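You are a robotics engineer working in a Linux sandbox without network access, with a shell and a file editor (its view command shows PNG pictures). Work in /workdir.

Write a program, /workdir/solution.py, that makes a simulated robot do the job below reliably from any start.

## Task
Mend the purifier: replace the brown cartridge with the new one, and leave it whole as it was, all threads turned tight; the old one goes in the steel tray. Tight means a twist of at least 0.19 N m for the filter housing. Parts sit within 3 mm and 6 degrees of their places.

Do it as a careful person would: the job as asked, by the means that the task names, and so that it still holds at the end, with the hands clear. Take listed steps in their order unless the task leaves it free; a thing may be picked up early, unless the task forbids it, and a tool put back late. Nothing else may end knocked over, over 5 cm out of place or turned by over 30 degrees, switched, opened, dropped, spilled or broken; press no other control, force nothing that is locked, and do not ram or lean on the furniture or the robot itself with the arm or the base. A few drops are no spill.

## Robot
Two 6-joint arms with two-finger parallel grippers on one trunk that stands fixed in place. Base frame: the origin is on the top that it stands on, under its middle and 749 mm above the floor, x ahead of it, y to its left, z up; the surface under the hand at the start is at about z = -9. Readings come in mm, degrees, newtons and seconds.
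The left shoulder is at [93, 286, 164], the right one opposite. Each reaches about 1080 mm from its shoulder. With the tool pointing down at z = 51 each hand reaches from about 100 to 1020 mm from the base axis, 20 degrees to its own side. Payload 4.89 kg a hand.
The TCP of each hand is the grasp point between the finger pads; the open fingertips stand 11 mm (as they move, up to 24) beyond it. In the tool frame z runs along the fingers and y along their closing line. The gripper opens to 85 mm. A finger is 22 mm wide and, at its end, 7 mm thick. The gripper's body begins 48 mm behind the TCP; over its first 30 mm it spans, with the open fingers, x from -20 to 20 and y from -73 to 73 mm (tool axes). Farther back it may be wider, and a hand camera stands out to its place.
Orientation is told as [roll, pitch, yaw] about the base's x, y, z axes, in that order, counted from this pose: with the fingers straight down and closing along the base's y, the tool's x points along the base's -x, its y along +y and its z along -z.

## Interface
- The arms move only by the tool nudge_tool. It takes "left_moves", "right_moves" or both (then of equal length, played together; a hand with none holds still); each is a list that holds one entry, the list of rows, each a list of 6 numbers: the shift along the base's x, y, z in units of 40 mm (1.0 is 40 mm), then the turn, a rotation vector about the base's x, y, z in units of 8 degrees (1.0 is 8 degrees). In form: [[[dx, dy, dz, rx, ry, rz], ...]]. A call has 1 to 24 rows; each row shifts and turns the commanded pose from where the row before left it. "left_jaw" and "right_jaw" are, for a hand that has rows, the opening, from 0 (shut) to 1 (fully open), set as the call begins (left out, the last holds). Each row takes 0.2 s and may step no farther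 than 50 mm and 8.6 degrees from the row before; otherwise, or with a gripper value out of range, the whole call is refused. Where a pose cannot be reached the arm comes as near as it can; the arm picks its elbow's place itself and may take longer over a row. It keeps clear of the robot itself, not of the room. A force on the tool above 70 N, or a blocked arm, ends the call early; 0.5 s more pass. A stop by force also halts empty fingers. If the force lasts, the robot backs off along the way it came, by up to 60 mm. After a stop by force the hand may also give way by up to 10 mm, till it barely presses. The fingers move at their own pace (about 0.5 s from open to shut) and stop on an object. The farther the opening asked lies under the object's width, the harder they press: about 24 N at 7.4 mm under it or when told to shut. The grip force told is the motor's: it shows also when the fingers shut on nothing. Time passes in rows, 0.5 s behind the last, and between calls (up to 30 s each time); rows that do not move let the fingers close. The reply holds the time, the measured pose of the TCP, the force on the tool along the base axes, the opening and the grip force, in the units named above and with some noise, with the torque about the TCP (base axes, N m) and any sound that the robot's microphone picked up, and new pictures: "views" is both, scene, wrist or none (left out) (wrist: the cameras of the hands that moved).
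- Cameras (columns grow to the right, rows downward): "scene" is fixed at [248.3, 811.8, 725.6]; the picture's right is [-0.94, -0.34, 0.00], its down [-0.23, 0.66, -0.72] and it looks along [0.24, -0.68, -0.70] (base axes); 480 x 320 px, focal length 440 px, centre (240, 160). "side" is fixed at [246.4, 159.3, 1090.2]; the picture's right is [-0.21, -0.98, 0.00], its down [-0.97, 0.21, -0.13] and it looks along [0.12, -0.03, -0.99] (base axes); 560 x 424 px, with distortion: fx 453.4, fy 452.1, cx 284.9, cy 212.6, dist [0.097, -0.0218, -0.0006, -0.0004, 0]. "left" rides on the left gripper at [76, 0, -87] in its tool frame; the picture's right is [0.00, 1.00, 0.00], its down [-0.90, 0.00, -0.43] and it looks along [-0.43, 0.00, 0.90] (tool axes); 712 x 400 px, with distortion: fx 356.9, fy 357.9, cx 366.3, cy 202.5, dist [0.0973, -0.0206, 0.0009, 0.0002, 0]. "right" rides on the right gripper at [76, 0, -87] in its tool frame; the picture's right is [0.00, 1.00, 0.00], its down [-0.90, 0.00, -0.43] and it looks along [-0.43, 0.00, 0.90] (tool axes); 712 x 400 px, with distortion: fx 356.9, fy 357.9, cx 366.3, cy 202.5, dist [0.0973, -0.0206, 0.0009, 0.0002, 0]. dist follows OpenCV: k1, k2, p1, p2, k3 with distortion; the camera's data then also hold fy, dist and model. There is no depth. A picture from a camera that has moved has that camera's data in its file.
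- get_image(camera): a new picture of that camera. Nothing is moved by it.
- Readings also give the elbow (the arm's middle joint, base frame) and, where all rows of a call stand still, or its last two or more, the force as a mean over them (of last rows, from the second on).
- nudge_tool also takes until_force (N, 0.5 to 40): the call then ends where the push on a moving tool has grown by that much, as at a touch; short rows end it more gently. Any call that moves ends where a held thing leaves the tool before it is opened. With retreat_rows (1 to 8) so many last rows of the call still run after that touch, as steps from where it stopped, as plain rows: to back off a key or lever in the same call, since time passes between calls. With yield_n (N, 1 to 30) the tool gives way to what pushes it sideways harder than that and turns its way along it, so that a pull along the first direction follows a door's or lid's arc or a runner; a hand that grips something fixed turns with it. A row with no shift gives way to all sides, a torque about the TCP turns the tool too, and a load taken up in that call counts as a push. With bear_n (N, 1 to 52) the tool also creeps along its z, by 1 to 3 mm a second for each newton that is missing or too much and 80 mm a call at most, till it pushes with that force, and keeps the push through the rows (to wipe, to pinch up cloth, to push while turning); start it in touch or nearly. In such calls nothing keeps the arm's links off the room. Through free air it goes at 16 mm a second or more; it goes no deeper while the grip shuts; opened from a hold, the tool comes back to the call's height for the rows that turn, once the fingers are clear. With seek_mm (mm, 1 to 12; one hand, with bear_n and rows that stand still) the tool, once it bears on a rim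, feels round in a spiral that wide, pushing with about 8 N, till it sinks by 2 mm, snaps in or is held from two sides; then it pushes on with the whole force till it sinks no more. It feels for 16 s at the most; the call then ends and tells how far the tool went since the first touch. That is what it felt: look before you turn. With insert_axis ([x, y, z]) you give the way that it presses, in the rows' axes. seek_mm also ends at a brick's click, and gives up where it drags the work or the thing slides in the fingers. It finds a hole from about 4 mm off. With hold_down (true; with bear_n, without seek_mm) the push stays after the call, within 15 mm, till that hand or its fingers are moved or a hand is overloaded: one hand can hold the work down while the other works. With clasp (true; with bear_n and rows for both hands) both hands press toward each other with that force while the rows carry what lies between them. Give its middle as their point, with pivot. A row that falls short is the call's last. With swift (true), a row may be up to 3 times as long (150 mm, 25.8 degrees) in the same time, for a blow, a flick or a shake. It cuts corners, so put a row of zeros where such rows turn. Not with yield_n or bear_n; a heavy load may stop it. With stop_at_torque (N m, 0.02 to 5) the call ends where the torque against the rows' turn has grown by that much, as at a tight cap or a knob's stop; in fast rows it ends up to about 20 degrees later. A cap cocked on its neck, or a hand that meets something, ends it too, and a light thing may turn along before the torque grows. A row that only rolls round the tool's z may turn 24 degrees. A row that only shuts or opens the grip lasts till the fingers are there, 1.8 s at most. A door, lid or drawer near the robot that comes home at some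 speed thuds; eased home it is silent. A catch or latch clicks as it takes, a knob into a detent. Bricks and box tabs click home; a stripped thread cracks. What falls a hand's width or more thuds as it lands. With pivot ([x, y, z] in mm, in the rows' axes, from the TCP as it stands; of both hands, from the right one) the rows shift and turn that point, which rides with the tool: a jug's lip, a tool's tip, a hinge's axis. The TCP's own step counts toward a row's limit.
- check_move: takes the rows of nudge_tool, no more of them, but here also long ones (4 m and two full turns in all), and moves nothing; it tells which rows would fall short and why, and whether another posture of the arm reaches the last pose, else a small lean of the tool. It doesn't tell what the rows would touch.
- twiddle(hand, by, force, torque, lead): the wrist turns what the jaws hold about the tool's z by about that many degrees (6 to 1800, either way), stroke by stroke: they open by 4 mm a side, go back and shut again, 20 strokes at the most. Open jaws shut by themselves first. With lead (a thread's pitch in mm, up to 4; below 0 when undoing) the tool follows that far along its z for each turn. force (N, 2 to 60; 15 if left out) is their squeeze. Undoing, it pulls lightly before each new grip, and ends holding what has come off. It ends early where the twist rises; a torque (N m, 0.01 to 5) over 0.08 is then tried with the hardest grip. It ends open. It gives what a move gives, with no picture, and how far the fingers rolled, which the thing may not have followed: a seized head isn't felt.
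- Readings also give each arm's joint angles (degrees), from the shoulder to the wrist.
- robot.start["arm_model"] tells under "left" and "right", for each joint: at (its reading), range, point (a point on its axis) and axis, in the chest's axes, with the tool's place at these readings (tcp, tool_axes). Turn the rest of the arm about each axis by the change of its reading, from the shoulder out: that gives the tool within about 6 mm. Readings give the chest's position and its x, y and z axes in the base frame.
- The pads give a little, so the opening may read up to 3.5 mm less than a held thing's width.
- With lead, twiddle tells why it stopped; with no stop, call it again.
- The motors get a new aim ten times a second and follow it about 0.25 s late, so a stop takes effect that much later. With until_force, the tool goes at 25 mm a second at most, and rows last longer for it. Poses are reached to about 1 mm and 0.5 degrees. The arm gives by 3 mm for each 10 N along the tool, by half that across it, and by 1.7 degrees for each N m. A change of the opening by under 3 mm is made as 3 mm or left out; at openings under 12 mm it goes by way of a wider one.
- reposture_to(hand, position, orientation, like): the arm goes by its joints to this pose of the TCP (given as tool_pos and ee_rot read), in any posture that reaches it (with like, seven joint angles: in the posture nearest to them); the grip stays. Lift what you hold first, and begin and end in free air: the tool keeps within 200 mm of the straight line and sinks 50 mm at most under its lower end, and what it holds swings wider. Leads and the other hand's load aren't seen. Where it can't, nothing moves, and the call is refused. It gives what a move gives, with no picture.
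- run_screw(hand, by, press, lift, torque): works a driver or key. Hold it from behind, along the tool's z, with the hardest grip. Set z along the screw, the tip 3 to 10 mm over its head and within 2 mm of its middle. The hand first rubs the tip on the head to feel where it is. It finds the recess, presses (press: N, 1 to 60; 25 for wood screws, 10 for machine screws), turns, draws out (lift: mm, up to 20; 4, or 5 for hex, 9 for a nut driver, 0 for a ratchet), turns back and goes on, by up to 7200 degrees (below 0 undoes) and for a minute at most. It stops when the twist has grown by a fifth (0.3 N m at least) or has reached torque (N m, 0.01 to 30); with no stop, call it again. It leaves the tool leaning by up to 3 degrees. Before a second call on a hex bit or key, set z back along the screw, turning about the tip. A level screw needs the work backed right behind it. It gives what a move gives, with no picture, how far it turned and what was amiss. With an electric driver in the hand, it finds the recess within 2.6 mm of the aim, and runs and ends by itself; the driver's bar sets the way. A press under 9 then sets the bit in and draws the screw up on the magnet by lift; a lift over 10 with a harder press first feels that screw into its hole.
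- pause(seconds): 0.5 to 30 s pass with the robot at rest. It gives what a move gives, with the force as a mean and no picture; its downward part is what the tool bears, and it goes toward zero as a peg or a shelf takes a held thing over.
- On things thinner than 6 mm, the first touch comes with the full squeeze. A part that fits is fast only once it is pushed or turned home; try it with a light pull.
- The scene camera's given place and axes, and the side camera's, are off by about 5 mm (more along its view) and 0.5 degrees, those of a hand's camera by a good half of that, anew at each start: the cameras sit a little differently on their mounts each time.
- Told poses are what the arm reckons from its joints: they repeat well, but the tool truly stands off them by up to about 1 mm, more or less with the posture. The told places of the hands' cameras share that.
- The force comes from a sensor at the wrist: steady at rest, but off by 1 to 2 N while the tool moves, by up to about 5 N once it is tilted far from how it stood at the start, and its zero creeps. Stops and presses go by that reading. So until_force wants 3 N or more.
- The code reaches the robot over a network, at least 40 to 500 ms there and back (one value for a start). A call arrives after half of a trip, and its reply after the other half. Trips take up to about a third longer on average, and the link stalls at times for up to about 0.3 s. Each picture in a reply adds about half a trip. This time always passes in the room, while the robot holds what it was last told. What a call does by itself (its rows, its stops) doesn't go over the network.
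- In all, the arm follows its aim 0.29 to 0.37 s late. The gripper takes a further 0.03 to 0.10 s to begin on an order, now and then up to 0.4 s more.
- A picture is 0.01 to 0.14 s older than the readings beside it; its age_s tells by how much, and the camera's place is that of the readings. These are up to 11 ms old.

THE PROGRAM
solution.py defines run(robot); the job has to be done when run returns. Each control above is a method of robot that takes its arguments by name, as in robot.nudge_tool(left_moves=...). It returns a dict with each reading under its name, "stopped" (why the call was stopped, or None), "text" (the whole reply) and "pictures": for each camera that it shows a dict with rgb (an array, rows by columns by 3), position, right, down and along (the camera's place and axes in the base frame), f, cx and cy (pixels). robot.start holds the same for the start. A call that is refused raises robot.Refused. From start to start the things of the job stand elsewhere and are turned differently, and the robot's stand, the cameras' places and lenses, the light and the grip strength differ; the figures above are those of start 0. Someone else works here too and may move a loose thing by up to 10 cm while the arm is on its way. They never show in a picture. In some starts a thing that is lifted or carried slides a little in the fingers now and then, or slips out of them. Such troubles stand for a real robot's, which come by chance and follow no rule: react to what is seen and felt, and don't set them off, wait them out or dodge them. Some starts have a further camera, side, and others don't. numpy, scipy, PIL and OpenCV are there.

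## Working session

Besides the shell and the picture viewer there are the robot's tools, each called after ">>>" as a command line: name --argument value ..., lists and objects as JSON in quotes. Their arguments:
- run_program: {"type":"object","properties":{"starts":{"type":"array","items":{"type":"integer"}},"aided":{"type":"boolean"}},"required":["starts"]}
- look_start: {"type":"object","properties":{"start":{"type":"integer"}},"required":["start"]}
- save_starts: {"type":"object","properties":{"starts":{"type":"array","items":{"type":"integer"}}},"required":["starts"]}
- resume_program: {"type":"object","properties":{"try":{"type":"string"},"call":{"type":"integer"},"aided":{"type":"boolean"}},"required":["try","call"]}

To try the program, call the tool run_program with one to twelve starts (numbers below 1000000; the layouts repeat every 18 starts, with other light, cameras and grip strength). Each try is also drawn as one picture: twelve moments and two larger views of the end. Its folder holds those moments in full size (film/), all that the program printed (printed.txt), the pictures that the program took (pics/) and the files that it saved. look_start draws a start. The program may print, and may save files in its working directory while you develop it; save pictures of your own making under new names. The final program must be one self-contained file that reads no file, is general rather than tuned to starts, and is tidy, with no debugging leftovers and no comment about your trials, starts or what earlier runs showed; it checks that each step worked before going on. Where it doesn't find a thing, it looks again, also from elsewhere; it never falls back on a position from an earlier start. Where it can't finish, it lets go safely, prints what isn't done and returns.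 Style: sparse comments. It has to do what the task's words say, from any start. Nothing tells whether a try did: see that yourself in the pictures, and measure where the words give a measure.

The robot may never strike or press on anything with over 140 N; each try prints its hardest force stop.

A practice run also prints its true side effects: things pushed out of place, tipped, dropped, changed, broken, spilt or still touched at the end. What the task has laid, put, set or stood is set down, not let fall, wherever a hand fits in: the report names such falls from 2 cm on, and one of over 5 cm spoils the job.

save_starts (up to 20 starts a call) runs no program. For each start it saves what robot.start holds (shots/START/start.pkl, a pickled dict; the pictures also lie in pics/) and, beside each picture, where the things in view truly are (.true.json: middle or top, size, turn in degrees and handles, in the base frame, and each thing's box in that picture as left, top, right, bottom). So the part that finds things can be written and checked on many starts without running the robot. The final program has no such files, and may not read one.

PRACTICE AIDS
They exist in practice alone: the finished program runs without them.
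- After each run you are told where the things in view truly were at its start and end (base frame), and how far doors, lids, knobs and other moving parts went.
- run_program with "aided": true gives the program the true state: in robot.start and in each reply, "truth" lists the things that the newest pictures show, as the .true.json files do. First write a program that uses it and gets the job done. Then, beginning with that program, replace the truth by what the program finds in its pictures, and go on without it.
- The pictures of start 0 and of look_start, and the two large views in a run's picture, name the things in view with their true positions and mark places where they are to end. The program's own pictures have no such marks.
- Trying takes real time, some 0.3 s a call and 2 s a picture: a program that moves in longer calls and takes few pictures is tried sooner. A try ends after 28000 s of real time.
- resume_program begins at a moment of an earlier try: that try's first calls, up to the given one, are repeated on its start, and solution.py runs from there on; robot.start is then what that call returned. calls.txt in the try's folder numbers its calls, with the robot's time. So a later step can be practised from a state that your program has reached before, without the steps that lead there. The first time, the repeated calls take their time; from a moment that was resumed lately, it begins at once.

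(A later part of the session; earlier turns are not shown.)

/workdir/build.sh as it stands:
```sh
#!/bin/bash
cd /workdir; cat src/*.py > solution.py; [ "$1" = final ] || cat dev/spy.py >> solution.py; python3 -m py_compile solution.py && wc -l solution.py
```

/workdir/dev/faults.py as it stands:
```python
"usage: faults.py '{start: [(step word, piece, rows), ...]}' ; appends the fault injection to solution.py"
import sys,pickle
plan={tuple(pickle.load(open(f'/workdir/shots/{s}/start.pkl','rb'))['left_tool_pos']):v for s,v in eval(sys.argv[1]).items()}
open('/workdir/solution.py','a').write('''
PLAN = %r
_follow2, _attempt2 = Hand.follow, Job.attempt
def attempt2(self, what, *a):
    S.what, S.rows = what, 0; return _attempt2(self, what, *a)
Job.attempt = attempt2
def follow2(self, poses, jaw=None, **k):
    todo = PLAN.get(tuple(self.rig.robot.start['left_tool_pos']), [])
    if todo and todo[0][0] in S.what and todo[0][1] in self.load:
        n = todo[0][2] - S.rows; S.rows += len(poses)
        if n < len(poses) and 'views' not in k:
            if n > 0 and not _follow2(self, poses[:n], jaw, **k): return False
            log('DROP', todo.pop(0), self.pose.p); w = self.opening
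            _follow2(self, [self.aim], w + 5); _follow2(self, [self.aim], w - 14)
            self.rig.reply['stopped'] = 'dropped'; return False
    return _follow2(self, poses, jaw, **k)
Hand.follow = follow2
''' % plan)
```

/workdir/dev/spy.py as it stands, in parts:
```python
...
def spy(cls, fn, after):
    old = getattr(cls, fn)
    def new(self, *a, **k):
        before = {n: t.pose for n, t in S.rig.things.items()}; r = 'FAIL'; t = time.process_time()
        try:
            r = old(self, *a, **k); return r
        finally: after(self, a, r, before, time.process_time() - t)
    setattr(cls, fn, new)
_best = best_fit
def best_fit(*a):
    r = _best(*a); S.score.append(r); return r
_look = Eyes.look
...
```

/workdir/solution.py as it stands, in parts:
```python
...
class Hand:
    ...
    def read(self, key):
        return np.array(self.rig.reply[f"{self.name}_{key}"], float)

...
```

```bash
cd /workdir && cat src/40_*.py src/50_*.py
```

```text
# ---------------------------------------------------------------- pictures

BINS, TILE = 8, 96
CLEAR, FOUND, CONFIRMED = 0.62, 0.5, 0.4
HEADINGS = {("purifier", 0): range(0, 360, 4), ("leaflet", 60): range(-44, 45, 2), ("stand", 0): range(0, 90, 9),
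            ("tray", 0): range(0, 180, 6), ("bar", 0): range(-90, 90, 6),
            ("old", 90): range(0, 180, 9), ("new", 90): range(0, 180, 9)}
TIPS = Pose((0, 27, 120))  # the middle between the open fingertips, in a hand camera's frame


def ramp(value, zero, one):
    return np.clip((value - zero) / (one - zero), 0, 1)


def sample(image, pixels):
    return cv2.remap(image, pixels.astype(np.float32), None, cv2.INTER_LINEAR, borderMode=cv2.BORDER_REPLICATE)


def passes(points, eye, spheres):
    """Which sight lines pass through which spheres."""
    sight, centres = points - eye, spheres[:, :3] - eye
    reach = length(sight)[:, None]
    along = sight @ centres.T / reach
    nearest = np.clip(along, 0, reach)
    return length(centres) ** 2 - 2 * along * nearest + nearest ** 2 < spheres[:, 3] ** 2


class View:
    def __init__(self, picture, mount, robot):
        axes = Rotation.from_matrix(np.c_[picture["right"], picture["down"], picture["along"]])
        self.told = Pose(picture["position"], axes.as_matrix())
        self.remount(mount)
        self.focal = np.array([picture["f"], picture.get("fy", picture["f"])])
        self.middle = np.array([picture["cx"], picture["cy"]])
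        self.lens = picture.get("dist", np.zeros(5))
        self.robot = robot[length(robot[:, :3] - self.camera.p) > robot[:, 3] + 15]
        self.rgb = cv2.GaussianBlur(np.asarray(picture["rgb"], np.float32), (0, 0), 0.8)
        self.size = np.array(self.rgb.shape[1::-1])

        tones = self.rgb @ np.array([[1 / 3, 1, -0.6], [1 / 3, 0, 1.2], [1 / 3, -1, -0.6]], np.float32)
        dx, dy = (cv2.Scharr(tones, -1, *order, scale=1 / 32) for order in ((1, 0), (0, 1)))
        self.tensor = np.dstack([(dx * dx).sum(2), (dx * dy).sum(2), (dy * dy).sum(2)])
        grain = np.sqrt(np.percentile(self.tensor[::3, ::3, 0] + self.tensor[::3, ::3, 2], 30))
        self.floor = np.float32(0.7 * grain) + 0.01 * cv2.blur(tones[..., 0], (9, 9))

    def remount(self, mount):
        self.mount, self.camera = mount, self.told * mount
        self.inverse = self.camera.inverse()

    def project(self, points):
        local = self.inverse(points)
        x, y = np.clip(local[..., :2] / np.maximum(local[..., 2:], 1e-3), -1.4, 1.4).T
        k1, k2, p1, p2, k3 = self.lens
        r2 = x * x + y * y
        radial = 1 + r2 * (k1 + r2 * (k2 + r2 * k3)) + 2 * (p1 * y + p2 * x)
        return np.array([x * radial + p2 * r2, y * radial + p1 * r2]).T * self.focal + self.middle

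    def at(self, image, points):
        u, v = np.clip(np.rint(self.project(points)), 0, self.size - 1).astype(int).T
        return image[v, u]

    def swept(self, points, shifts):
        """The flat pixel index of each point at each level shift."""
        pixels = self.project(points)
        slopes = np.dstack([self.project(points + axis) - pixels for axis in np.eye(3)[:2]])
        u, v = (np.clip(slopes[:, i] @ shifts.T + pixels[:, i:i + 1] + 0.5, 0, self.size[i] - 1).astype(int)
                for i in (0, 1))
        return v * self.size[0] + u

    def inside(self, pixels):
        return np.all((pixels > 3) & (pixels < self.size - 4), axis=-1)

    def shows(self, points, things):
        eye = self.camera.p
        shown = self.inside(self.project(points))
        shown[shown] = ~passes(points[shown], eye, self.robot).any(axis=1)
        for thing in things:
            near = shown & passes(points, eye, np.r_[thing.centre, thing.radius][None])[:, 0]
            if near.any():
                shown[near] = ~thing.hides(points[near], eye)
        return shown

    def outline(self, group, others, stride=1):
        """The edge points of a group that should show, their pixels and their normals there."""
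        marks = np.vstack([thing.marks(self.camera.p) for thing in group])[::stride]
        marks = marks[self.shows(marks[:, :3], group + others)]
        pixels = self.project(marks[:, :3])
        along = self.project(marks[:, :3] + 0.1 * marks[:, 3:]) - pixels
        return marks[:, :3], pixels, along[:, ::-1] * [1, -1] / (length(along)[:, None] + 1e-9)

    @staticmethod
    def across(tensor, c, s):
        """How much more the picture changes in the direction (c, s) than square to it."""
        xx, xy, yy = np.moveaxis(tensor, -1, 0)
        power = np.abs(xx * c * c + 2 * xy * c * s + yy * s * s)
        return np.sqrt(power) - 0.8 * np.sqrt(np.abs(xx + yy - power))

    def edges(self, pixels, normals, reach):
        """How far along each normal the nearest clear edge lies, and how clear it is."""
        steps, rows = np.arange(-reach - 1.0, reach + 2), np.arange(len(pixels))
        tensor = sample(self.tensor, pixels[:, None] + steps[:, None] * normals[:, None])
        contrast = self.across(tensor, normals[:, :1], normals[:, 1:]) / sample(self.floor, pixels[:, None])
        before, here, after = contrast[:, :-2], contrast[:, 1:-1], contrast[:, 2:]
        peaks = np.maximum(here, 0) * (here > before) * (here >= after)
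        best = rows, np.argmax(peaks / (peaks + 4) * np.exp(-0.7 * (steps[1:-1] / reach) ** 2), axis=1)
        bend = np.maximum(2 * here - before - after, 1e-6)[best]
        offset = steps[1:-1][best[1]] + np.clip((after - before)[best] / (2 * bend), -0.5, 0.5)
        return offset, ramp(peaks[best], 0.7, 2.0)

    @cached_property
    def edge_maps(self):
        tensor = self.tensor / self.floor[..., None] ** 2
        angles = np.arange(BINS, dtype=np.float32) * np.float32(np.pi / BINS)
        maps = (ramp(self.across(tensor, np.cos(a), np.sin(a)), 1.0, 3.5) for a in angles)
        return np.array([cv2.blur(cv2.dilate((255 * m).astype(np.uint8), None), (3, 3)) for m in maps])

    @cached_property
    def colours(self):
        r, g, b = np.moveaxis(np.log(cv2.blur(self.rgb, (3, 3)) + 6), 2, 0)
        warmth = r - b
        wood = np.percentile(warmth[::4, ::4], 70)
        return {"blue": ramp(warmth, 0.05, -0.15),
                "green": ramp(g - np.maximum(r, b), 0.03, 0.15),
                "orange": ramp(warmth, 0.3, 0.6) * ramp(r - g, 0.1, 0.25),
                "brown": ramp(warmth, 0.2, 0.45) * ramp(r - g, 0.0, 0.1),
                "white": ramp(warmth, max(wood, 0.25), max(wood, 0.25) - 0.16) * ramp(warmth, -0.25, -0.1)}


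def agreement(views, group, others):
    """From 0 to 1, how well the views bear out the edges and colours of a group where it stands."""
    hits, tints = [np.zeros(24)], [np.full(1, 0.5)]
    for view in views:
        points, pixels, normals = view.outline(group, others)
        if len(points):
            offset, clear = view.edges(pixels, normals, 3)
            tolerance = 1.1 + 0.6 * view.focal[0] / length(points - view.camera.p)
            hits.append(clear * (np.abs(offset) < tolerance))
        tints += [view.at(view.colours[colour], skin) for colour, skin in patches(view, group, others)]
    return np.concatenate(hits).mean() * ramp(np.concatenate(tints).mean(), -0.2, 0.6)


def patches(view, group, others):
    for thing in group:
        for part in thing.parts:
            if part.colour:
                skin = thing.pose(part.skin)
                yield part.colour, skin[view.shows(skin, group + others)]


def fit(views, group, others, spread, frame=None, askew=0.0):
    """Moves a group as one till its edges lie on those in the views, and tells how well they agree.

    The spread is how far it is likely to be off, along and about the axes of the frame. A camera
    that may sit askew by so many degrees is set right as well.
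    """
    frame = frame or Pose(group[0].centre)
    prior, total = np.diag(1 / (np.square([*spread, askew, askew, askew]) + 1e-8)), np.zeros(9)
    for reach in (8, 5, 3, 2, 2):
        rows = [np.zeros((0, 11))]
        for view in views:
            points, pixels, normals = view.outline(group, others)
            if len(points):
                moves = [*frame.R.T] + [np.cross(np.radians(axis), points - pivot.p)
                                        for pivot in (frame, view.camera * TIPS) for axis in pivot.R.T]
                slopes = [((view.project(points + 0.1 * m) - pixels) * normals).sum(axis=1) * 10 for m in moves]
                rows.append(np.transpose([*slopes, *view.edges(pixels, normals, reach)]))
        rows = np.vstack(rows)
        slopes, offset, clear, step = rows[:, :9], rows[:, 9], rows[:, 10], np.zeros(9)
        for scale in (1.0, 0.6, 0.4, 0.3):
            weighted = slopes.T * clear / (1 + ((offset - slopes @ step) / (scale * (reach + 1))) ** 2) ** 2 / 4
            step = np.linalg.solve(weighted @ slopes + prior, weighted @ offset - prior @ total)
        total += step
        put(group, frame * Pose(step[:3], turn(step[3:6])) * frame.inverse() * group[0].pose)
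        for view in views:
            view.remount(view.mount * TIPS * Pose(R=turn(-step[6:])) * TIPS.inverse())
    return agreement(views, group, others)


def slide(views, group, others, reach, step):
    """The level shift at which a group matches best, and a rough score for it."""
    ticks = np.arange(-(reach // step), reach // step + 1) * step
    shifts = np.array(list(product(ticks, ticks)), np.float32)
    edges, tints = [np.zeros((30, len(shifts)), np.uint8)], [np.full((1, len(shifts)), 128, np.uint8)]
    for view in views:
        points, _, normals = view.outline(group, others, 2)
        if len(points) > 5:
            bins = np.rint(heading(normals.T) * BINS / 180).astype(int) % BINS
            edges.append(view.edge_maps.take(view.swept(points, shifts) + bins[:, None] * view.size.prod()))
            for colour, skin in patches(view, group, others):
                tints.append(255 * view.colours[colour].take(view.swept(skin[::3], shifts)))
    scores = np.vstack(edges).mean(axis=0) * (50 + np.vstack(tints).mean(axis=0))
    return scores.max(), np.r_[shifts[scores.argmax()], 0]


def best_fit(views, group, others, poses, spread, frame=None, favour=0.0):
    """Fits a group from each of the poses and keeps the best result; the first has so much in its favour."""
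    results = [(0.0, 0.0, group[0].pose)]
    for i, pose in enumerate(poses):
        put(group, pose)
        score = fit(views, group, others, spread, frame)
        results.append((score + favour * (i == 0 and score > CONFIRMED), score, group[0].pose))
    _, score, pose = max(results, key=first)
    put(group, pose)
    return score


def leading(found, count):
    return [pose for _, pose in sorted(found, key=first, reverse=True)[:count]]


def resting(views, group, others, ground, tilts):
    """The most likely poses of a group that rests on any of these ground points, at any of these tilts."""
    lead, obstacles, found = group[0], Obstacles([thing for thing in others if thing.name != "tray"]), []
    before, part = lead.pose, [part for part in lead.parts if part.colour][-1]
    core = (0.7 * lead.beads + 0.3 * np.r_[lead.middle, 0]) * [1, 1, 1, 0]
    for tilt in tilts:
        posture = lead.tipped(tilt)
        posture += posture(part.centre) * [-1, -1, 0]
        probes = ground + posture(part.centre)
        votes = sum(v.shows(probes, others) * (v.at(v.colours[part.colour], probes) - 0.35) for v in views)
        tiles = np.c_[TILE * np.rint(ground[:, :2] / TILE), ground[:, 2]]
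        yaws = HEADINGS.get((lead.name, tilt), range(0, 360, 9) if tilt else [0])
        for tile, yaw in product(np.unique(tiles[votes > 0], axis=0), yaws):
            put(group, level(tile, heading(before.R[:, 0]) + yaw) * posture)
            score, shift = slide(views, group, others, TILE / 2, 4)
            if obstacles.gaps(placed(lead.pose + shift, core)).min() > 0:
                found.append((score, lead.pose + shift))
    put(group, before)
    return leading(found, 25)


def lodged(views, group, others, floor, tilts):
    """The most likely poses of a group that was caught somewhere on its way straight down."""
    lead, obstacles, found = group[0], Obstacles([thing for thing in others if thing.name == "purifier"]), []
    before, centre = lead.pose, level(lead.centre, heading(lead.pose.R[:, 0]))
    leans = [turn(tilt * axis) for tilt in tilts for axis in circle(12 if tilt else 1)]
    for drop, lean in product(np.arange(-8, centre.p[2] - floor, 4), leans):
        put(group, centre * Pose(-drop * UP, lean) * Pose(-lead.middle))
        score, shift = slide(views, group, others, 27, 3)
        if obstacles.gaps(np.r_[lead.centre + shift, 0][None])[0] > 0:
            found.append((score, lead.pose + shift))
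    put(group, before)
    return leading(found, 5 * len(tilts))


def table_top(views, things, height):
    """Grid points on the table, and those of them round which only bare wood shows."""
    xs, ys = range(60, 760, 10), range(-560, 760, 10)
    grid, wood = np.array(list(product(xs, ys, [height]))), np.zeros((len(xs), len(ys)), np.uint8)
    for view in views:
        shown = cv2.erode(np.uint8(view.shows(grid, things)).reshape(wood.shape), None)
        r, g, b = np.log(view.at(cv2.blur(view.rgb, (5, 5)), grid) + 6).T
        tones = np.c_[r - g, r - b, g]
        off = tones - np.median(tones[shown.ravel() > 0], axis=0)
        steep = np.sqrt(view.at(cv2.dilate(view.tensor[..., ::2].sum(axis=2), np.ones((7, 7))), grid)) / np.exp(g)
        odd = (off[:, 0] > 0.3) | (r - b < 0) | (np.abs(off[:, 2]) > 0.9) | (steep > 0.16)
        wood |= shown & ~cv2.dilate(shown & odd.reshape(wood.shape), np.ones((5, 5)))
    margin = 10 * cv2.distanceTransform(np.pad(wood, 1), cv2.DIST_L2, 5)[1:-1, 1:-1]
    top = cv2.fillConvexPoly(0 * wood, cv2.convexHull(cv2.findNonZero(np.uint8(margin > 25))), 1)
    return grid[cv2.dilate(top, np.ones((5, 5))).ravel() > 0], grid[margin.ravel() > 25]


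# ---------------------------------------------------------------- moving

POLE = np.r_[beads((0, 0, 0), (0, 0, 80), 60), beads((0, 0, 100), (-170, 0, 900), 40)]
OPEN, HOVER = 85.0, 70.0
SLANTS = (0, 0), (0.6, 0), (0, 0.6), (-0.6, 0), (0, -0.6)
SHY = 27.0  # nearer to itself than this, the robot may refuse to go


class Room:
    """The free space round one arm and its load; the other arm rests unless its body is given."""

    def __init__(self, hand, opening, ignore=(), load=None, other=None, shy=SHY):
        things, load = hand.rig.things, load or {}
        self.arm, self.table, self.failed, self.shy = hand.arm, hand.rig.table, hand.failed, shy
        self.obstacles = Obstacles([t for n, t in things.items() if n not in ignore and n not in load])
        self.gripper = hand_beads(opening)
        self.carried = np.vstack([self.gripper] + [placed(at, things[n].beads) for n, at in load.items()])
        self.other = hand.other.body(hand.other.rest, OPEN) if other is None else other
        self.other_arm = self.other[:-len(self.gripper)]

    def gap(self, pose):
        joints = self.arm.joints(pose)
        if joints is None:
            return -1e3
        foot, inner, outer = self.arm.links(joints)
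        hand = placed(pose, self.carried)
        gripper = hand[:len(self.gripper)]
        moving, links = np.r_[gripper, outer], np.r_[inner, outer]
        if (moving[:, 2] - moving[:, 3]).min() < self.table + 1:
            return -1e2
        return min(self.obstacles.gaps(np.r_[links + [0, 0, 0, 20], hand]).min(), bead_gap(np.r_[links, hand], POLE),
                   bead_gap(hand, np.r_[foot, inner, self.other]),
                   bead_gap(gripper, np.r_[foot, inner, self.other_arm]) - self.shy,
                   bead_gap(links, self.other) - SHY, 6 * (self.arm.limits[2, 1] - joints[2]))

    def ranked(self, poses):
        """The poses that leave room to come and go, each with its merit, the best first."""
        found = []
        for pose in poses:
            least = self.gap(pose)
            if least > 2:
                ways = ((0.5, 0), (1, 0), (0, 2), (1, 2))
                least = min(least, *(self.gap(pose.back(back * HOVER) + up * HOVER * UP) for back, up in ways))
            if least > 2:
                tried = sum(length(p.p - pose.p) < 150 and length(turn_of(p.R.T @ pose.R)) < 20 for p in self.failed)
                found.append((min(least, 35) / (1 + tried) - abs(self.arm.joints(pose)[5]) / 40, pose))
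        return sorted(found, key=first, reverse=True)

    def raised(self, pose, height, slant):
        outward = (pose.p - self.arm.root * self.arm.mirror) * [1, 1, 0]
        return pose + (height - pose.p[2]) * (UP + slant * outward / length(outward))

    def route(self, origin, goal):
        """Up, across and down to the goal, no higher than it takes to stay clear."""
        at_origin, at_goal = self.gap(origin), self.gap(goal)
        ways = product(SLANTS, (20, 6), (0, 40, 80, 120, 170, 230, 300))
        for slants, margin, rise in ways if at_goal > 1 else ():
            height = max(origin.p[2], goal.p[2]) + rise
            a, b = self.raised(origin, height, slants[0]), self.raised(goal, height, slants[1])
            qa, qb = self.arm.joints(a), self.arm.joints(b)
            if qa is None or qb is None:
                continue
            n = int(max(np.abs(qb - qa).max() / 5, length(b.p - a.p) / 20)) + 1
            across = [self.arm.pose(qa + (qb - qa) * i / n) for i in range(1, n)] + [b]
            legs = [(line(origin, a, 20), min(0.4 * margin, at_origin - 2)),
                    (across, np.clip(min(self.gap(a + 80 * UP), self.gap(b + 80 * UP)) - 2, 1, margin)),
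                    (line(b, goal, 20), min(0.4 * margin, at_goal - 1))]
            if all(self.gap(pose) >= need for leg, need in legs for pose in leg):
                return thinned([origin] + [pose for leg, _ in legs for pose in leg])
        return None


def thinned(path):
    """Drops the first pose and all that a row can step over."""
    kept = [path[0]]
    for pose, following in zip(path[1:], path[2:]):
        if length(following.p - kept[-1].p) > 45 or length(turn_of(following.R @ kept[-1].R.T)) > 8:
            kept += line(kept[-1], pose)
    return kept[1:] + line(kept[-1], path[-1])


class Hand:
    def __init__(self, rig, name):
        self.rig, self.name, self.arm = rig, name, Arm(name, rig.reply)
        self.aim = self.pose
        self.rest = tool(np.multiply((480, 420, 400), self.arm.mirror))
        self.load, self.engaged, self.failed = {}, False, []

    def read(self, key):
        return np.array(self.rig.reply[f"{self.name}_{key}"], float)

    @property
    def pose(self):
        angles = Rotation.from_euler("xyz", self.read("ee_rot"), degrees=True)
        return Pose(self.read("tool_pos"), angles.as_matrix() @ DOWN)

    @property
    def joints(self):
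        return np.delete(self.read("joint angles"), 2)

    @property
    def opening(self):
        return float(self.read("opening"))

    @property
    def other(self):
        return self.rig.right if self is self.rig.left else self.rig.left

    def body(self, pose=None, opening=None):
        joints = self.joints if pose is None else self.arm.joints(pose)
        gripper = placed(pose or self.pose, hand_beads(opening or self.opening))
        return np.vstack([*self.arm.links(joints), gripper])

    def rows(self, poses):
        rows = [np.r_[(b.p - a.p) / 40, turn_of(b.R @ a.R.T) / 8].tolist() for a, b in zip([self.aim] + poses, poses)]
        return {self.name + "_moves": [rows]}

    def reaches(self, grip, room):
        """Whether there is a way to a grip that the robot allows, with the fingers as they are."""
        path = room.route(self.aim, grip.back(HOVER))
        if path is None:
            return False
        sparse = path[::-1][::len(path) // 23 + 1][::-1]
        return "short" not in self.rig.robot.check_move(**self.rows(sparse + [grip]))["text"]

    def follow(self, poses, jaw=None, **options):
        """Moves through the poses; false if the move was stopped."""
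        if jaw is not None:
            options[self.name + "_jaw"] = float(np.clip(jaw / OPEN, 0, 1))
        while poses:
            stretch, poses = poses[:24], poses[24:]
            self.rig.reply = self.rig.robot.nudge_tool(**self.rows(stretch), **options)
            stopped = self.rig.reply["stopped"]
            self.aim = self.pose if stopped else stretch[-1]
            for name, offset in self.load.items():
                self.rig.things[name].pose = self.pose * offset
            if stopped:
                return False
            if "out of reach" in self.rig.reply["text"] and length(self.pose.p - self.aim.p) > 2:
                self.failed.append(self.aim)
                self.aim = self.pose
                raise Trouble(f"the {self.name} arm fell short")
        return True

    def move(self, goal, step=45.0, **options):
        return self.follow(line(self.aim, goal, step), **options)

    def jaw(self, opening):
        return self.follow([self.aim], jaw=opening)

    def touch(self, goal, step, force=4.0):
        """Moves towards the goal; true if something was met on the way."""
        return not self.move(goal, step, until_force=force)

    def roll(self, angle, step=23.0, rise=0.0, **options):
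        """Turns the upright tool anticlockwise, as seen from above."""
        n = int(np.ceil(abs(angle) / step))
        return self.follow([Pose(self.aim.p + rise * t * UP, self.aim.R @ turn(-angle * t * UP))
                            for t in np.arange(1, n + 1) / max(n, 1)], **options)

    def twist(self, readings=2):
        """The mean torque about the vertical."""
        total = 0.0
        for _ in range(readings):
            self.rig.reply = self.rig.robot.pause(seconds=0.5)
            total += self.read("wrist_torque")[2]
        return total / readings

    def go(self, goal, jaw=None, shy=SHY):
        room = Room(self, max(jaw or 0, self.opening), load=self.load, other=self.other.body(), shy=shy)
        path = room.route(self.aim, goal)
        if path is None:
            raise Trouble(f"the {self.name} hand has no free way to {goal.p.round()}")
        if not self.follow(path, jaw) or length(self.pose.p - goal.p) > 4:
            self.aim = self.pose
            raise Trouble(f"the {self.name} hand was stopped: {self.rig.reply['stopped']}")


class Rig:
    def __init__(self, robot):
        self.robot, self.reply = robot, robot.start
        self.things, self.table = {}, -5.0
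        self.hands = self.left, self.right = Hand(self, "left"), Hand(self, "right")

    def seat(self, name):
        return self.things["purifier"].pose * Pose(PIECES[name].seat)

    def seated(self, name, height=17):
        off = self.seat(name).inverse() * self.things[name].pose
        return off.tilt() < 12 and length(off.p[:2]) < 6 and abs(off.p[2]) < height and not self.holder(name)

    def holder(self, name):
        return next((hand for hand in self.hands if name in hand.load), None)

    def nested(self, name):
        """The pieces that share a place with this one, itself included."""
        inverse = self.things[name].pose.inverse()
        return [n for n in PIECES if self.holder(n) is self.holder(name)
                and length(inverse(self.things[n].centre) / [12, 12, 140]) < 1]

    def group(self, name):
        """A thing and what moves with it, and all other things."""
        riders = []
        if name == "purifier":
            riders = [n for n in PIECES if n in self.things and self.seated(n)]
        elif name == "cage":
            pinned = length(self.things["stopper"].pose.p - self.things[name].pose(CAGE_HEIGHT * UP)) < 2
            riders = [n for n in self.nested(name) if n == "stopper" or pinned and n in CARTRIDGES]
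        group = [self.things[n] for n in [name] + riders]
        return group, [thing for thing in self.things.values() if thing not in group]
```

```bash
cd /workdir && cat src/60_*.py
```

```text
# ---------------------------------------------------------------- looking

LEVEL = (5, 5, 0.3, 0, 0, 4)
FREE = (5, 5, 6, 0, 0, 4)
TUMBLED = (5, 5, 6, 6, 6, 6)
GRIPPED = (2, 0.5, 2, 0.3, 3, 0.3)


class Eyes:
    def __init__(self, rig):
        self.rig, self.things = rig, rig.things
        self.mounts = {hand: Pose() for hand in rig.hands}
        self.lost = {*FIXTURES, "new"}
        self.calibrated, self.bare, self.background = False, np.zeros((0, 3)), []

    def look(self, hand):
        hand.follow([hand.aim], views="wrist")
        hand.aim = hand.pose
        robot = np.r_[hand.body(), hand.other.body()]
        return View(self.rig.reply["pictures"][hand.name], self.mounts[hand], robot)

    def tour(self, stops):
        """Each hand's views, with its poses, from those of the stops that it can get to."""
        seen = {hand: {} for hand in self.rig.hands}
        for hand, pose in stops:
            with suppress(Trouble):
                hand.go(pose, None if hand.load else OPEN)
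                view = self.look(hand)
                seen[hand][view] = hand.pose
        return seen

    def mount_by_fingers(self, hand, seen):
        """The open fingers in its pictures tell where on the hand a camera sits."""
        camera, fingers = None, Thing("fingers", Pose())
        views = [copy(view) for view in seen]
        for view, pose in zip(views, seen.values()):
            camera = view.told = pose.inverse() * view.told
            view.remount(Pose())
        seeds = []
        for depth in range(-15, 16, 3) if views else ():
            fingers.pose = Pose(camera.p * depth / length(camera.p))
            seeds.append(fingers.pose + slide(views, [fingers], [], 8, 0.5)[1])
        if best_fit(views, [fingers], [], seeds, (4, 4, 4, 0, 0, 0.2), camera) < FOUND:
            raise Trouble(f"the {hand.name} camera does not show its fingers")
        self.mounts[hand] = camera.inverse() * fingers.pose.inverse() * camera
        for view in seen:
            view.remount(self.mounts[hand])

    def calibrate(self, seen):
        """Close views round the purifier give the table's height and the tilt of the cameras."""
        left, right = self.rig.hands
        above = self.rig.seat("bar")(90 * UP)
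        ranked = [Room(left, OPEN).ranked([tool(above, yaw + d) for d in (0, 30, 60)]) for yaw in (-150, -30, 90)]
        stops = sorted((options[0][1] for options in ranked if options), key=lambda pose: left.arm.joints(pose)[5])
        close = list(self.tour([(left, pose) for pose in stops])[left])
        group, others = self.rig.group("purifier")
        fit(close + list(seen[left]), group, others, FREE, askew=0.4)
        if fit(close, group, others, FREE) < FOUND:
            raise Trouble("the purifier does not show from close by")
        fit(list(seen[right]), group, others, np.zeros(6), askew=0.2)
        self.mounts = {hand: list(seen[hand])[0].mount for hand in seen}
        self.rig.table, self.calibrated = group[0].pose.p[2], True
        for name in ("cage", "stopper", "old"):
            self.things[name] = Thing(name, self.rig.seat(name))

    def ground(self, views, sought=None):
        """Points on all that something can rest on."""
        known = {name: thing for name, thing in self.things.items() if name not in {*self.lost, sought}}
        ground, self.bare = table_top(views, list(known.values()), self.rig.table)
        for name, height in (("purifier", 30), ("stand", 12), ("tray", TRAY_FLOOR)):
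            if name in known:
                part = known[name].parts[0]
                inside = np.abs(known[name].pose.inverse()(ground) - part.centre) < part.half
                ground[inside[:, 0] & inside[:, 1], 2] += height
        return ground

    def among(self, name):
        group, others = self.rig.group(name)
        return group, [thing for thing in others if thing.name not in self.lost]

    def guesses(self, views, name):
        """Batches of poses to try a thing at, the usual ones first, each with its spread."""
        group, others = self.among(name)
        ground = self.ground(views, name)

        def novel(poses, spread):
            return [pose for pose in poses if not self.background or best_fit(views, group, others, [pose], spread)
                    > fit(self.background, group, others, spread) + 0.15]

        yield [group[0].pose] + novel(resting(views, group, others, ground, TILTS[name]), LEVEL), LEVEL
        if name in PIECES:
            yield lodged(views, group, others, self.rig.table, [0]), FREE
            caught = lodged(views, group, others, self.rig.table, [15, 35])
            yield novel(caught + resting(views, group, others, ground, [15, 35, 55, 75, 110]), TUMBLED), TUMBLED

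    def search(self, views, name):
        group, others = self.among(name)
        before, found = group[0].pose, None
        least = FOUND if name in {*self.lost, *FIXTURES} else CLEAR
        for poses, spread in self.guesses(views, name):
            score = best_fit(views, group, others, poses, spread if self.calibrated else FREE)
            if score > least:
                found, least = group[0].pose, score + 0.08
            put(group, before)
            if spread == FREE and least > 0.74:
                break
        put(group, found or before)
        if name in self.lost and not found:
            raise Trouble(f"the {name} is nowhere to be seen")

    def trace(self, views, name, reach, least):
        """Whether a thing shows within reach of where it should be; if so, its pose is corrected."""
        group, others = self.among(name)
        before = group[0].pose
        poses = [before, before + slide(views, group, others, reach, reach / 12)[1]]
        if best_fit(views, group, others, poses, LEVEL, favour=0.08) >= least:
            return True
        put(group, before)
        return False

    def in_sight(self, views, name):
        if name in PIECES and (self.rig.holder(name) or self.rig.nested(name)[0] != name):
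            return False
        thing, others = self.things[name], self.among(name)[1]
        return any(view.shows(thing.pose(thing.corners), others).mean() > 0.7 for view in views)

    def survey(self, shifts):
        """Looks over the table, once for each shift of the viewpoints, and finds what is lost or was moved."""
        left, right = self.rig.hands
        stops = [(left, 540, 400), (left, 350, 420), (right, 370, -110), (right, 350, -310), (left, 350, 130)]
        seen = self.tour([(hand, tool((x, y, 400), 0, 20) + shift) for (hand, x, y), shift in product(stops, shifts)])
        views = [*seen[left], *seen[right]]
        if not self.calibrated:
            for hand in seen:
                self.mount_by_fingers(hand, seen[hand])
            away = level(-1e4 * UP, -90)
            self.things.update({name: Thing(name, away) for name in self.lost})
            self.things.update({name: Thing(name, self.rig.seat(name)) for name in ("bar", "housing")})
            self.search(views, "purifier")
            self.rig.table = self.things["purifier"].pose.p[2]
            self.search(views, "leaflet")
            self.calibrate(seen)
            self.lost -= {"purifier", "leaflet"}
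        for name in (*FIXTURES, *PIECES):
            if name in self.lost or self.in_sight(views, name) and not self.trace(views, name, 6, CLEAR):
                self.search(views, name)
            self.lost.discard(name)
        self.ground(views)
        self.background = self.background or views

    def lose(self, name, why):
        self.lost.add("cage" if name == "stopper" else name)
        raise Trouble(f"the {name} {why}")

    def confirm(self, hand, name, reach, view=None):
        if not self.trace([view or self.look(hand)], name, reach, CONFIRMED):
            hand.failed.append(hand.aim)
            self.lose(name, "is not where it was")

    def held(self, hand, name):
        """Measures how a piece sits in the fingers, and gives the view."""
        view, (group, others) = self.look(hand), self.rig.group(name)
        slid = [hand.pose * Pose((x, 0, z), turn([0, angle, 0])) * hand.load[name]
                for x, z, angle in product((-4, 0, 4), (-4, 0, 4, 8, 12), range(-15, 16, 5))]
        if fit([view], group, others, GRIPPED, hand.pose) < 0.8:
            pose = group[0].pose
            if best_fit([view], group, others, [pose] + slid, GRIPPED, hand.pose, 0.08) < CONFIRMED:
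                put(group, pose)
        hand.load = {thing.name: hand.pose.inverse() * thing.pose for thing in group}
        return view
```

```bash
cd /workdir && python3 - <<'E'
s=open('dev/spy.py').read()
s=s.replace("def best_fit(*a):\n    r = _best(*a);","def best_fit(*a, **k):\n    r = _best(*a, **k);")
open('dev/spy.py','w').write(s)
E
cat > dev/plan1.txt <<'E'
{509:[('cage off','cage',23),('new cartridge in','new',12)],514:[('bar off','bar',11),('cage off','cage',24)],515:[('bar off','bar',12),('brown','old',10)],516:[('brown','old',9),('cage back','cage',24)],518:[('unscrew','housing',32),('bar back','bar',14)],504:[('unscrew','housing',30),('brown','old',14)],506:[('tight','housing',20),('bar back','bar',12)],510:[('bar off','bar',11),('cage back','cage',22)],512:[('new cartridge in','new',14),('tight','housing',30)],521:[('cage off','cage',27)],43:[('bar off','bar',10),('unscrew','housing',33)],205:[('brown','old',11),('bar back','bar',13)]}
E
./build.sh && python3 dev/faults.py "$(cat dev/plan1.txt)" && python3 -m py_compile solution.py && grep -n "best_fit(\*a" solution.py
```

```text
1527 solution.py
1491:def best_fit(*a, **k):
```

>>> run_program --starts '[515]' --aided true

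```text
start 515: the program ran to its end; ended at 852 s after 374 calls; force stops 0; side effects: none; picture: runs/032_start515/film.png
truly, at the start (base frame, mm): purifier base middle [216.0, 108.0, 87.0], turned -127.0 degrees; new cartridge middle [381.0, 482.0, 14.0], turned -33.0 degrees; carbon block middle [204.0, 92.0, 80.0], turned -127.0 degrees; guard cage middle [261.0, 168.0, 84.0], turned -127.0 degrees; guard cage middle [204.0, 92.0, 84.0], turned -127.0 degrees; locking bar middle [232.0, 130.0, 158.0], turned -127.0 degrees; filter housing middle [261.0, 168.0, 93.0], turned -127.0 degrees; filter housing middle [204.0, 92.0, 93.0], turned -127.0 degrees; brown cartridge middle [261.0, 168.0, 80.0], turned -127.0 degrees; scrap top [278.0, -211.0, -1.0], turned -99.0 degrees; purifier leaflet middle [513.0, 44.0, 127.0], turned -85.0 degrees; peg stand middle [288.0, 405.0, 8.0], turned -121.0 degrees; steel tray middle [278.0, -211.0, 15.0], turned -99.0 degrees
truly, at the end (base frame, mm): purifier base middle [216.0, 108.0, 87.0], turned -127.0 degrees; new cartridge middle [261.0, 168.0, 80.0], turned -134.0 degrees; carbon block middle [204.0, 92.0, 80.0], turned -127.0 degrees; guard cage middle [261.0, 168.0, 84.0], turned -126.0 degrees; guard cage middle [204.0, 92.0, 84.0], turned -127.0 degrees; locking bar middle [233.0, 130.0, 158.0], turned 54.0 degrees; filter housing middle [260.0, 169.0, 93.0], turned -46.0 degrees; filter housing middle [204.0, 92.0, 93.0], turned -126.0 degrees; brown cartridge middle [278.0, -212.0, 40.0], turned 75.0 degrees; scrap top [278.0, -211.0, -1.0], turned -99.0 degrees; peg stand middle [288.0, 405.0, 8.0], turned -121.0 degrees
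Trying to take the locking bar off: the left hand was stopped: dropped
Trying to put the brown cartridge in the tray: the left hand was stopped: dropped
The cartridge is replaced and the purifier is closed.
```

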